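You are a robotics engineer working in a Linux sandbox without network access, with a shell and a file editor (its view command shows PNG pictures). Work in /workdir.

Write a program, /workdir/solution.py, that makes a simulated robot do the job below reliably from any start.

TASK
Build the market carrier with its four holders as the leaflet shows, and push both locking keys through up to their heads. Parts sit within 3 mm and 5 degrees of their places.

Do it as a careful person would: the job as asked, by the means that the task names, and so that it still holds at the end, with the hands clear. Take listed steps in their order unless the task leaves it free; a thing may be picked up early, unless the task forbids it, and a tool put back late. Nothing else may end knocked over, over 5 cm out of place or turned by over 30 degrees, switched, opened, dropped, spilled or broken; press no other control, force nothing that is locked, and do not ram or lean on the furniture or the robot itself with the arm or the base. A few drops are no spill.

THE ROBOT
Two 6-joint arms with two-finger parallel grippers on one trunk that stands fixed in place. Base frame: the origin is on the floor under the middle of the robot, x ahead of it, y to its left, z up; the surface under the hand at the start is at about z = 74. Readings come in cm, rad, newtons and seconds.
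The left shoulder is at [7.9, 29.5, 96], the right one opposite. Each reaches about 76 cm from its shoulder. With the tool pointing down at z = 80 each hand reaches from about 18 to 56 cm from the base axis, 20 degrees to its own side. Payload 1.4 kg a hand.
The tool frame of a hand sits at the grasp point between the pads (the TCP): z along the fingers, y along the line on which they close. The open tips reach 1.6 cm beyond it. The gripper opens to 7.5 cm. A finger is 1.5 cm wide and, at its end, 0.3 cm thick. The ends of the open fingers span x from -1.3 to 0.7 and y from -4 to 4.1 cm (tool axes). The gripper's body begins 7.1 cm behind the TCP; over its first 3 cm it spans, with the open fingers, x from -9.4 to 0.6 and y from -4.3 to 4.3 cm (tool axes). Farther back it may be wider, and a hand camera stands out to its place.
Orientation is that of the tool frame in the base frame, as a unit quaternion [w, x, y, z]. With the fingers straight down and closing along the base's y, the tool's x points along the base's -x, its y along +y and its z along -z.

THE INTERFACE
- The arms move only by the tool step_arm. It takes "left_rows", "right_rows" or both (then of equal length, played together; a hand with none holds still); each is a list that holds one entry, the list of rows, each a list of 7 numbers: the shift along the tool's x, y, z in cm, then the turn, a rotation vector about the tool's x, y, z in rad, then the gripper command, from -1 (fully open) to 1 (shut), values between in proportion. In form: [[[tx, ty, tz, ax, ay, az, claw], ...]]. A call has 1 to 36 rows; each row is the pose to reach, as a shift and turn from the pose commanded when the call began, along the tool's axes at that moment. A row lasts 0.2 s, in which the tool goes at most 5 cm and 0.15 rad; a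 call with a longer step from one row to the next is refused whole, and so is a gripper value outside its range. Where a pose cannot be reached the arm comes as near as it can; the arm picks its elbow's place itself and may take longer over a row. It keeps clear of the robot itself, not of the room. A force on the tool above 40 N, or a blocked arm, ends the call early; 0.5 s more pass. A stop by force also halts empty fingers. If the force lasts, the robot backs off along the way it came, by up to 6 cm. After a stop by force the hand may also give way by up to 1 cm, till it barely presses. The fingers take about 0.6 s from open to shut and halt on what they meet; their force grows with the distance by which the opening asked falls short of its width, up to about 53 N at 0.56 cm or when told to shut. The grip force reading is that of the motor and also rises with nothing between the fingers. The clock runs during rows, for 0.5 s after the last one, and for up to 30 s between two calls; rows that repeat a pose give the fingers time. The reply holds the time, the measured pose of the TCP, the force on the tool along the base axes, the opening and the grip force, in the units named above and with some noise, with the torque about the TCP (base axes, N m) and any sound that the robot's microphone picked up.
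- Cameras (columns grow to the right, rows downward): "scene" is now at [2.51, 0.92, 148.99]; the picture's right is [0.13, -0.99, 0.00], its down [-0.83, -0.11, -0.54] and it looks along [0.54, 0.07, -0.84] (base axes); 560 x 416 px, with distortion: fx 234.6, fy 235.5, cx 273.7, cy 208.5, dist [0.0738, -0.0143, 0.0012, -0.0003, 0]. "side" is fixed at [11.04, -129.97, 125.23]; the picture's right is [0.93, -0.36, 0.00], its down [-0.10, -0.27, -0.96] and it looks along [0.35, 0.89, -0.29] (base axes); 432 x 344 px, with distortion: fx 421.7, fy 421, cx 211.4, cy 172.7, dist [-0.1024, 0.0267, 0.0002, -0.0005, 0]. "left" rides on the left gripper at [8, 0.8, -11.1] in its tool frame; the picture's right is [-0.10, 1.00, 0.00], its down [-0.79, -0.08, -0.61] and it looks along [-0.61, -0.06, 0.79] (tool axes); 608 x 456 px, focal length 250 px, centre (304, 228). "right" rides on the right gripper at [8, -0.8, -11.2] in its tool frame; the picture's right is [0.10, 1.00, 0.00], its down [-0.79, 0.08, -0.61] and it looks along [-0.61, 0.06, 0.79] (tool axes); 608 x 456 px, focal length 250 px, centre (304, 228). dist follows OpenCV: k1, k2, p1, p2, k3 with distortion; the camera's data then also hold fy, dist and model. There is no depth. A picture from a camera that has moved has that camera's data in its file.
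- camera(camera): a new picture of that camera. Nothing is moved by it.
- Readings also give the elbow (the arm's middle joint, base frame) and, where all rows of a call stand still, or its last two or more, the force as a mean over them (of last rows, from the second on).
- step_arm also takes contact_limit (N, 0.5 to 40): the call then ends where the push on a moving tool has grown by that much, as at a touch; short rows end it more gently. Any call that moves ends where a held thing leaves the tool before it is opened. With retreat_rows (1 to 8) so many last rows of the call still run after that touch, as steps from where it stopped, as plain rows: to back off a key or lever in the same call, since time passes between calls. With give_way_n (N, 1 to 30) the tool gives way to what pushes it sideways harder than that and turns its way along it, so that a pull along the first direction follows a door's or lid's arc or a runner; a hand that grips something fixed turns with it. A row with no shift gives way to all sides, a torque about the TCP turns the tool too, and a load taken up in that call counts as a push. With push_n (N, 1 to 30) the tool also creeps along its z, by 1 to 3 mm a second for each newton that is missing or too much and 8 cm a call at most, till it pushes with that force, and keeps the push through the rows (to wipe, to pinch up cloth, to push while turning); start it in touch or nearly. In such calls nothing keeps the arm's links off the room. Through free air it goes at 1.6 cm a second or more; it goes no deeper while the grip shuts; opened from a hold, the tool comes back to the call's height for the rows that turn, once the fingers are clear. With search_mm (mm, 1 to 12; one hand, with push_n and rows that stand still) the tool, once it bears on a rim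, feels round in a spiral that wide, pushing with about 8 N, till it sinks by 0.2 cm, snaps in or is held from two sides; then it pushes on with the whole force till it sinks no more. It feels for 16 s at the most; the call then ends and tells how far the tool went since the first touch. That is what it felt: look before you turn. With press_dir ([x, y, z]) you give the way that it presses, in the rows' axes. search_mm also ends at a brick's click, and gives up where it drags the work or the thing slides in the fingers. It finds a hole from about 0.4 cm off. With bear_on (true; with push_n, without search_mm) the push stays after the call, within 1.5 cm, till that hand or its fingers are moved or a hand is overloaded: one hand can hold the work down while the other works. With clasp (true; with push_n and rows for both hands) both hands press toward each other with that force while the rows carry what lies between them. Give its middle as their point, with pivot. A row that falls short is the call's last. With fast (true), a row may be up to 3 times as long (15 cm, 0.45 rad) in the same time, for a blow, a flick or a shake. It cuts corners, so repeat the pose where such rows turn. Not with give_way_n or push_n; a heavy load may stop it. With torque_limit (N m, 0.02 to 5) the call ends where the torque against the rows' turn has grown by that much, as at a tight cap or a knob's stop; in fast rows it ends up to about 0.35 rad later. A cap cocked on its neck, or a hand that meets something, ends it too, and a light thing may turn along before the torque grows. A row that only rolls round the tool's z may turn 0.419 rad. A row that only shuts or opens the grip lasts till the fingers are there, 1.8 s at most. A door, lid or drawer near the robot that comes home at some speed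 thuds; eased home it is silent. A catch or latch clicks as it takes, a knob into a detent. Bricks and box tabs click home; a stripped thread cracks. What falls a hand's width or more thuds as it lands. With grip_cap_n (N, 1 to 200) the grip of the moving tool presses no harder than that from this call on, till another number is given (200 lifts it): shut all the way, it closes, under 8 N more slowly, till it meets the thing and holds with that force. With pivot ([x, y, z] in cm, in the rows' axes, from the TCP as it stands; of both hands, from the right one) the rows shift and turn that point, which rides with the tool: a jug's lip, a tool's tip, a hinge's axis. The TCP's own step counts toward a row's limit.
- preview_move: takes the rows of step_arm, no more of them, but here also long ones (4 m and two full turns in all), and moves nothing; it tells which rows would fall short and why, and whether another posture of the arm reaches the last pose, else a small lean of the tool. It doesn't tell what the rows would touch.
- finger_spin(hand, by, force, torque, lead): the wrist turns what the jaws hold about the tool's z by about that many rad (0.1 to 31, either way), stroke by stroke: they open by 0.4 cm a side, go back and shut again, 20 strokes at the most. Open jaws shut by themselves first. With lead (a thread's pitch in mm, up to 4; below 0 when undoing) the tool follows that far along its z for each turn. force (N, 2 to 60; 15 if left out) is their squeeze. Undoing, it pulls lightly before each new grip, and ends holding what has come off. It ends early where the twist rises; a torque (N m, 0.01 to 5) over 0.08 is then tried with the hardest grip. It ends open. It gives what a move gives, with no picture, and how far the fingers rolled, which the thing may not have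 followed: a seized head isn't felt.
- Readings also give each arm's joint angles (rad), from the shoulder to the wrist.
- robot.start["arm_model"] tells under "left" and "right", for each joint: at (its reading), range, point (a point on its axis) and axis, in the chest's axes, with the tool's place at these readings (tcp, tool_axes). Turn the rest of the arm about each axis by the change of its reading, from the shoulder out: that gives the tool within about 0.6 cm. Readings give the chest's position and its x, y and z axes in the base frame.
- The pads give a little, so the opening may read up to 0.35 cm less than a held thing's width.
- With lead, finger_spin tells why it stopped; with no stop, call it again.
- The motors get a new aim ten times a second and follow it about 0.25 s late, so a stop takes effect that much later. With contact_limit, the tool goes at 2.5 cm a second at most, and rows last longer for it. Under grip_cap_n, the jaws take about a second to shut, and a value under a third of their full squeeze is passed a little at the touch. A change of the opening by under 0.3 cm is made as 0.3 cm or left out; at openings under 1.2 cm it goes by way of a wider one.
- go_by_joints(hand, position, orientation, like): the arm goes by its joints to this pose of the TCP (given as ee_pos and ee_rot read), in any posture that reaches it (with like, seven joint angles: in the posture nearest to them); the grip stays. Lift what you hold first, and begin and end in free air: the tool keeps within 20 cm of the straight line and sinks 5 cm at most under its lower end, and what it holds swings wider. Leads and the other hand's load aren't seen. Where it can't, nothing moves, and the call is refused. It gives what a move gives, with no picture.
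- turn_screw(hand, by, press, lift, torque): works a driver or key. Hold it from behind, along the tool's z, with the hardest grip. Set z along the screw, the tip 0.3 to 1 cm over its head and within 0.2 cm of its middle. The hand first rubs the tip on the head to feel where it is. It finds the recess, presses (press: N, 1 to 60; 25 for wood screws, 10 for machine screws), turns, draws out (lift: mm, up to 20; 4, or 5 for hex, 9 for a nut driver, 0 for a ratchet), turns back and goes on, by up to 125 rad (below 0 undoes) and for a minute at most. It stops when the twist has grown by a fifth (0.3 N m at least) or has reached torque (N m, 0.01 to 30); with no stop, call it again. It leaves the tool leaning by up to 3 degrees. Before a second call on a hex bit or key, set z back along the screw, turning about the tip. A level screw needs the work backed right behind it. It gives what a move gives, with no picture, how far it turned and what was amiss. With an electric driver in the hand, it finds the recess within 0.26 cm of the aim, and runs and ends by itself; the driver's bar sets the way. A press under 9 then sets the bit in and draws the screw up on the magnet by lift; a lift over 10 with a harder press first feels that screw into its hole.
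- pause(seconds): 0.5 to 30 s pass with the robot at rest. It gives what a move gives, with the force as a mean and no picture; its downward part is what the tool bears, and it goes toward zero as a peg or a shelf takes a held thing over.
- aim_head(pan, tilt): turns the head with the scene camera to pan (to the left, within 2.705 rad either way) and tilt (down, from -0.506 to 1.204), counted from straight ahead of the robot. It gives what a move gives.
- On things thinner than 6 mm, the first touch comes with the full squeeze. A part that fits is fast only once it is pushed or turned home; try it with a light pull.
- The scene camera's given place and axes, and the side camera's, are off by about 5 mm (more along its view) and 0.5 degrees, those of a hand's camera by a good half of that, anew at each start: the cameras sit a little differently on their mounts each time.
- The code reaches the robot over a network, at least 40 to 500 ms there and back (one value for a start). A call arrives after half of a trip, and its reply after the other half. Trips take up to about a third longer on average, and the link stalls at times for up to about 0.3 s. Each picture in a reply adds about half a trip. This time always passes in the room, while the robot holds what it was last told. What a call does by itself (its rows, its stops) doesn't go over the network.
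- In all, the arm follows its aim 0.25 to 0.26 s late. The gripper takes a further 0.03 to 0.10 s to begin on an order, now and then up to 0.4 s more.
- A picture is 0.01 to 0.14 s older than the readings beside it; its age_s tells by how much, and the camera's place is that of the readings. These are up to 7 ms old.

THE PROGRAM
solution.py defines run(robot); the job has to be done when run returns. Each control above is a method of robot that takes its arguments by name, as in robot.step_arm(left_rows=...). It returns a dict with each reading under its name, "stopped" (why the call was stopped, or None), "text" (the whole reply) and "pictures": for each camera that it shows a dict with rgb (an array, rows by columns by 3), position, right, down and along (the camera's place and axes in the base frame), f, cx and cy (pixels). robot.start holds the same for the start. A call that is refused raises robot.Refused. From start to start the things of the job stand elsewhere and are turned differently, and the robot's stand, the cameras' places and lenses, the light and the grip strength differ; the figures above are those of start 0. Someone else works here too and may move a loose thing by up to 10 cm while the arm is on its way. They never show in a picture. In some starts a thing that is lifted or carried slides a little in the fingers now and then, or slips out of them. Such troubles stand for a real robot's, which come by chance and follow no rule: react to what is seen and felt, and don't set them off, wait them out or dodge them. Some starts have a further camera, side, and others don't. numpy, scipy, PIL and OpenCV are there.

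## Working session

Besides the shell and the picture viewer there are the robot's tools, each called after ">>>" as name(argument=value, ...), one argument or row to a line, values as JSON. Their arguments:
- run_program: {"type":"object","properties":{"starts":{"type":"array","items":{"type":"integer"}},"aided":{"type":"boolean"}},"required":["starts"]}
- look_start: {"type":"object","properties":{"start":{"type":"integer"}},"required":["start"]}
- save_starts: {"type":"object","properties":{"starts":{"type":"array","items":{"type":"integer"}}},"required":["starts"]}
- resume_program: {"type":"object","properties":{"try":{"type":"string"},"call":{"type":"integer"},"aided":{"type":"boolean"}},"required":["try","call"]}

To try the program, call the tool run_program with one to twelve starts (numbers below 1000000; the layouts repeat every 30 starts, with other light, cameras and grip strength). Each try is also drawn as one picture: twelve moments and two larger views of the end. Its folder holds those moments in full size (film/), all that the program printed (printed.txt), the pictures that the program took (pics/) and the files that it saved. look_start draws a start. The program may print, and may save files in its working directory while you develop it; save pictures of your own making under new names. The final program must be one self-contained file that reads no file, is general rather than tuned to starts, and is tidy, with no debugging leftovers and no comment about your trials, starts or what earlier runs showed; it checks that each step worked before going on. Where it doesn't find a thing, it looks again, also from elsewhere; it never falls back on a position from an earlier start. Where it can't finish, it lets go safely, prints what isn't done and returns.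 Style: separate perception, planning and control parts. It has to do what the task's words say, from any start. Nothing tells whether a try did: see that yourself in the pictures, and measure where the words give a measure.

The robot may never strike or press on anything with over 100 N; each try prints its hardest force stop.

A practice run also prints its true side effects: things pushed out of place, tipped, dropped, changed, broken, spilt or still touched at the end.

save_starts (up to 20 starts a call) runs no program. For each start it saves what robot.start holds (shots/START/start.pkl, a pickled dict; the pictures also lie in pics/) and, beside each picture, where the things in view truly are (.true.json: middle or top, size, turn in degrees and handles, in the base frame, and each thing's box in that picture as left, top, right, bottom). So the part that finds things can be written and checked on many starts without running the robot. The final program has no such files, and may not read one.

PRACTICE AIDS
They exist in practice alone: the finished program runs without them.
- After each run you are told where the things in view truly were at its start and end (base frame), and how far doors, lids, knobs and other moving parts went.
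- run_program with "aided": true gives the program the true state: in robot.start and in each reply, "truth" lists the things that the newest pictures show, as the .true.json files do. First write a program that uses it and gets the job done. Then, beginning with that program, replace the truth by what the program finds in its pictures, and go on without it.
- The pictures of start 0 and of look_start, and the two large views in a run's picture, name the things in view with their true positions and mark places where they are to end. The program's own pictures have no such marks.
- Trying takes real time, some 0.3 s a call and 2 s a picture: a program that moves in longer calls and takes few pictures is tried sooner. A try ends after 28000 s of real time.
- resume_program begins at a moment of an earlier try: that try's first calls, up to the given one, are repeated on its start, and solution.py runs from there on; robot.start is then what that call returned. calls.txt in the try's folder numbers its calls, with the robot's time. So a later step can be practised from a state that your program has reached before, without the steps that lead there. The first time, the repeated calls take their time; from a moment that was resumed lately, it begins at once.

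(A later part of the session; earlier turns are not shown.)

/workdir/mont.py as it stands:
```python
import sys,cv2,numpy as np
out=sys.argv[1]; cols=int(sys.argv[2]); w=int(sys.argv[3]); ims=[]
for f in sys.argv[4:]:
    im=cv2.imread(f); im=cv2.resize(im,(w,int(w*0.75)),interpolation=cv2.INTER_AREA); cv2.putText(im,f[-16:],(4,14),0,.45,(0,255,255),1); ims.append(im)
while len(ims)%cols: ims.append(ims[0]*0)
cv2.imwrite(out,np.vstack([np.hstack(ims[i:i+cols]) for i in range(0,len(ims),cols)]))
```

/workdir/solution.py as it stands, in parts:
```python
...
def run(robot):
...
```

View /workdir/s196.jpg

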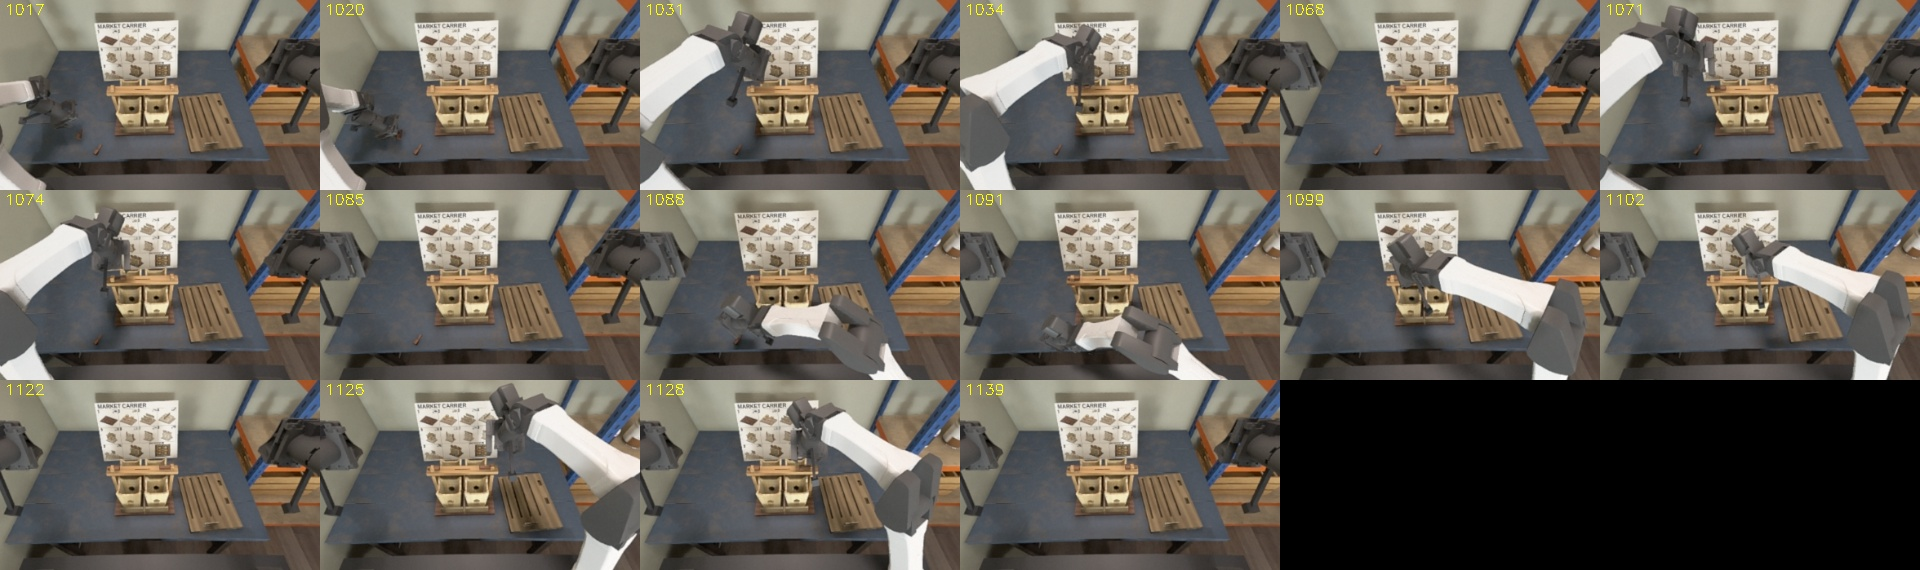

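View /workdir/s206.jpg

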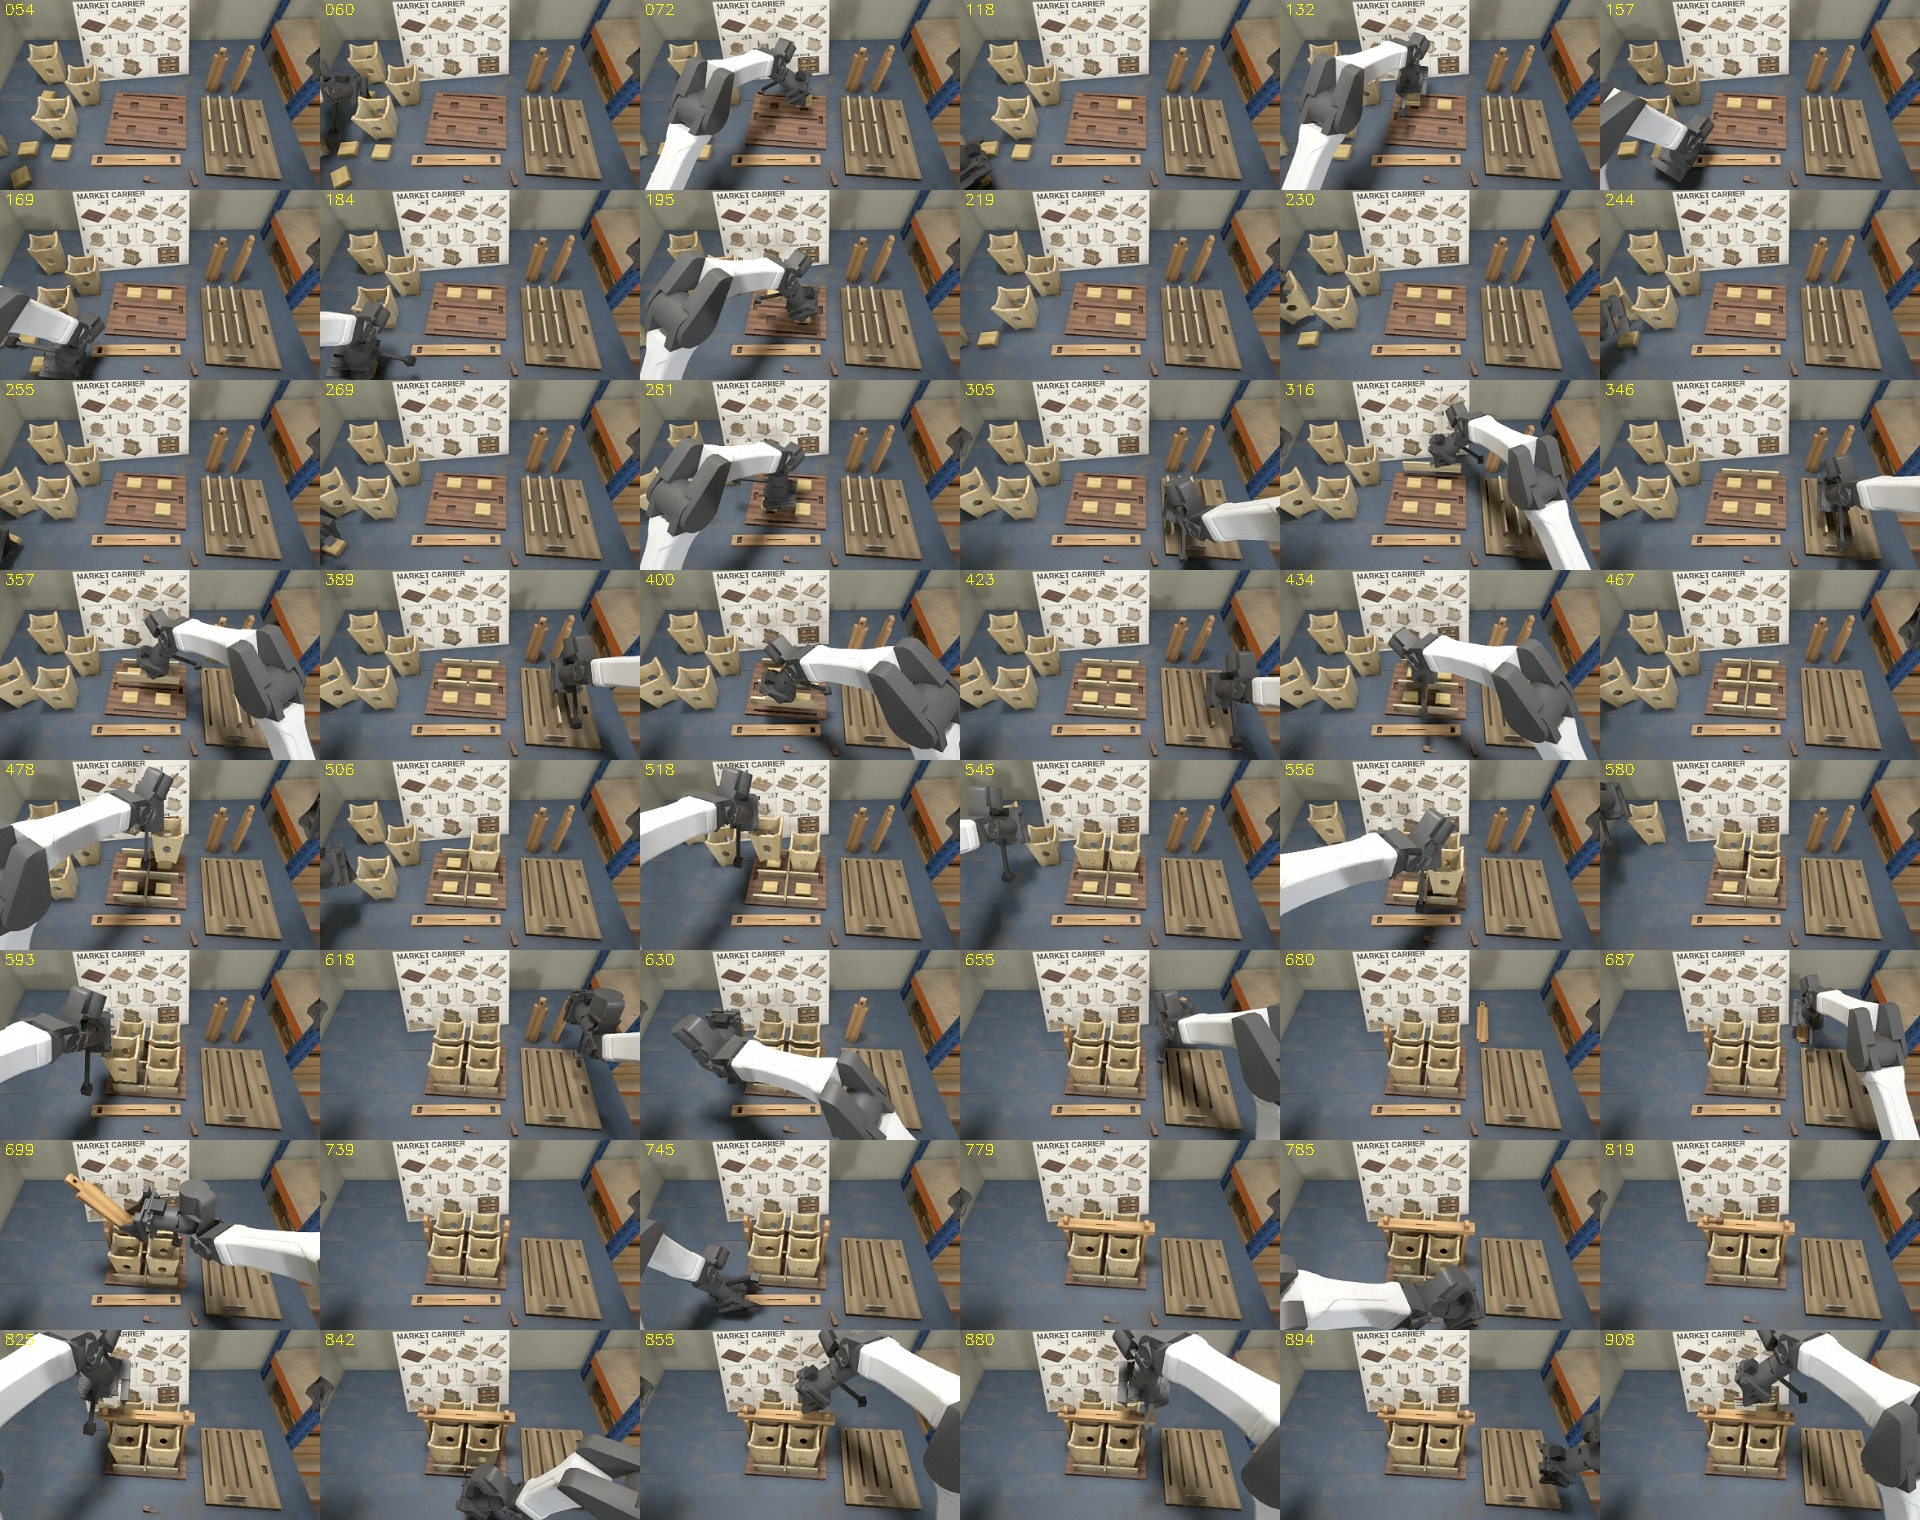

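```bash
cd /workdir && python3 - <<'EOF'
import glob,os,subprocess
fs=[]
for s,lo,hi in ((196,864,882),(206,655,674)):
    fs+=[f for f in sorted(glob.glob('runs/055_start%d/pics/*.png'%s),key=lambda f:int(os.path.basename(f).split('_')[0])) if lo<=int(os.path.basename(f).split('_')[0])<=hi and 'left' not in f][:8]
subprocess.run(['python3','mont.py','stop055.jpg','4','400',*fs])
EOF
python3 lint.py; cmp solution.py runs/055_start208/solution.py && cmp solution.py bak/solution_055.py && echo "on disk = last run"; grep -n "#" solution.py | grep -v "^[0-9]*:# ===" | cut -c1-150; grep -n "print(" solution.py
```

```text
undefined set() set() unused set() long lines 0
on disk = last run
19:# Geometry
126:# The arm's model
271:# A finger's outline: at each z of the tool, the x of its back edge and its thickness.
306:# The parts' shapes
568:# Parts that look the same upside down, but for a notch or a slot.
576:# What stands in the rack at the start, and where.
581:# The robot's own bulk.
598:# Perception: pictures and the fit of a shape's edges to them
842:# Perception: one estimate of arms, cameras and parts together
887:    # ---- where things are, and how that depends on the errors
946:    # ---- changes
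1011:    # ---- pictures
1109:# Perception: finding parts whose places aren't known
1415:# Perception: taking stock of the kit
1504:# Planning: clearances and paths
1653:# Planning: ways to hold the parts
1784:# Planning: the leaflet's steps, and each part's way into its seat
1888:# Spreads by which the parts of the handle may have swayed after a touch.
1914:# Planning: where to look from, how to hold a part, and where to put it by
2419:# Control: driving the arms
2640:# The job: moving about and getting to know the table
2822:# The job: taking parts and setting them down
3058:# The job: fitting a part into its seat
3225:# The job: the whole carrier
3487:                print("Mishap:", error)
3536:            print(f"Not in place: {NAMES[seat.shape]}")
3566:        print(f"Not finished: {trouble}. Still to be fitted: {', '.join(left) if builder.seats else 'all parts'}.")
```

View /workdir/stop055.jpg

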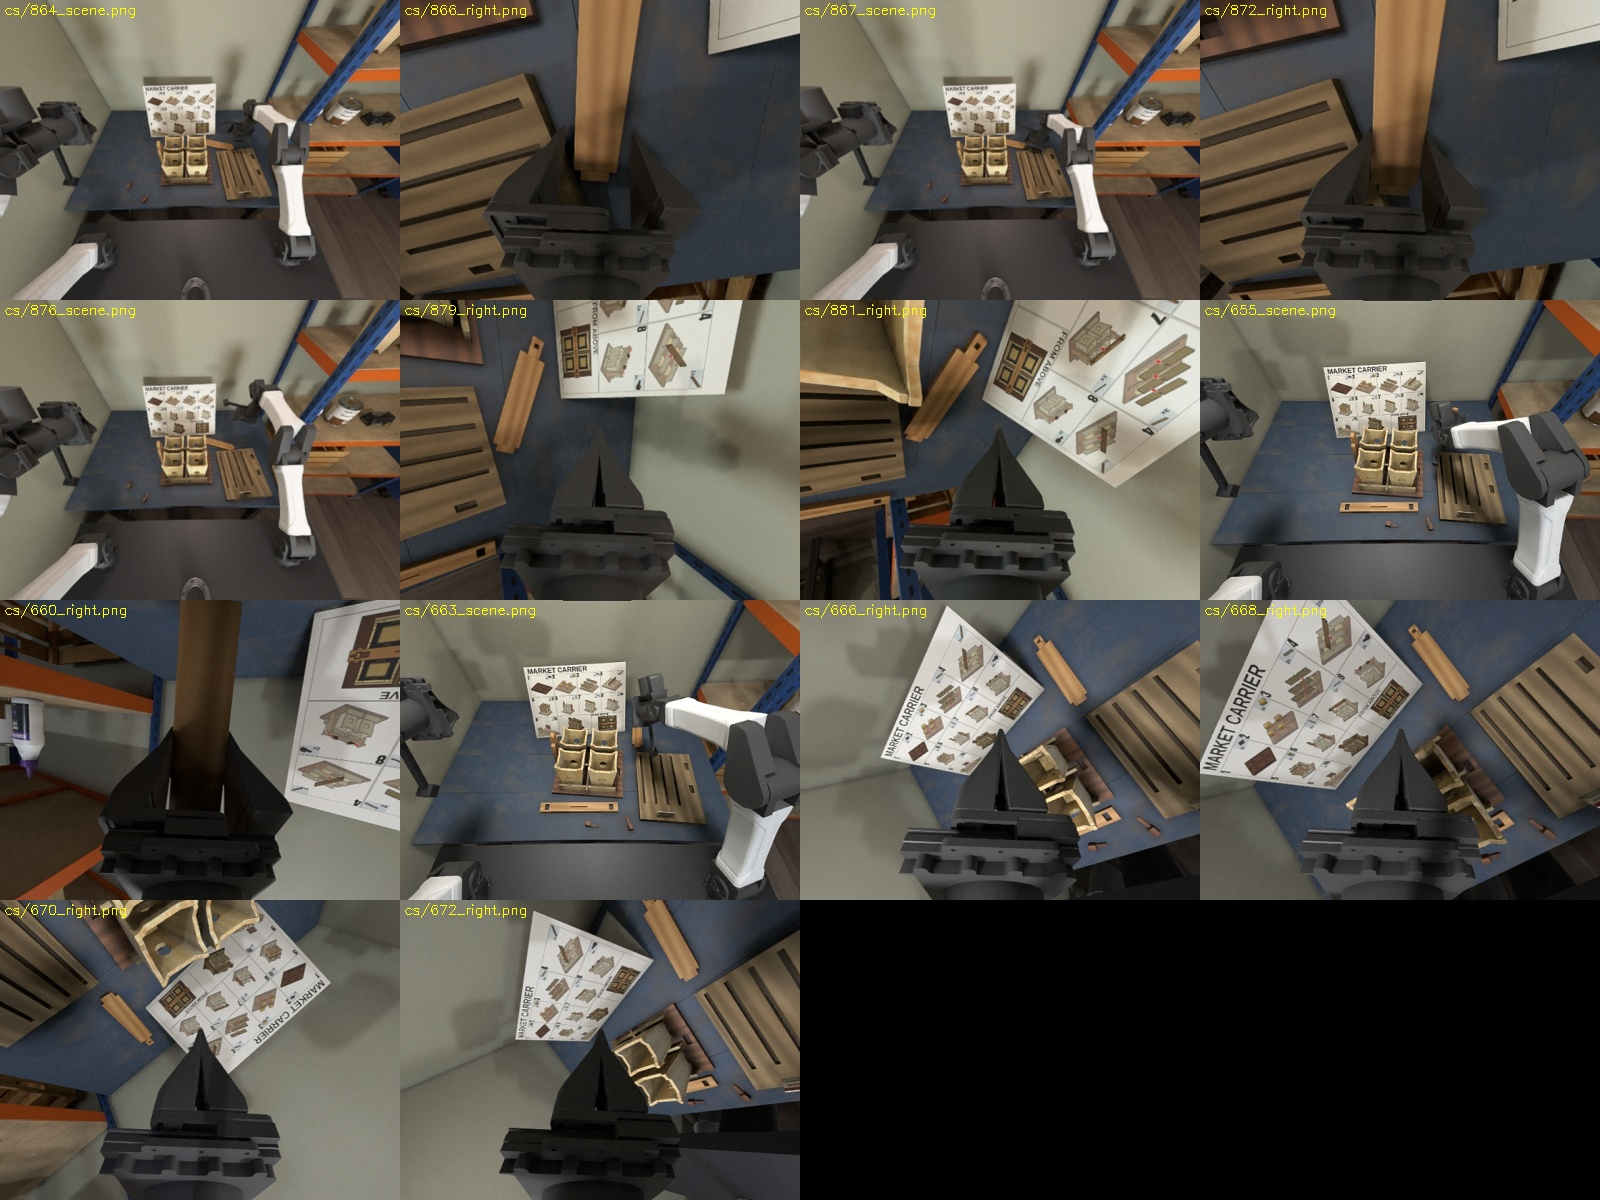

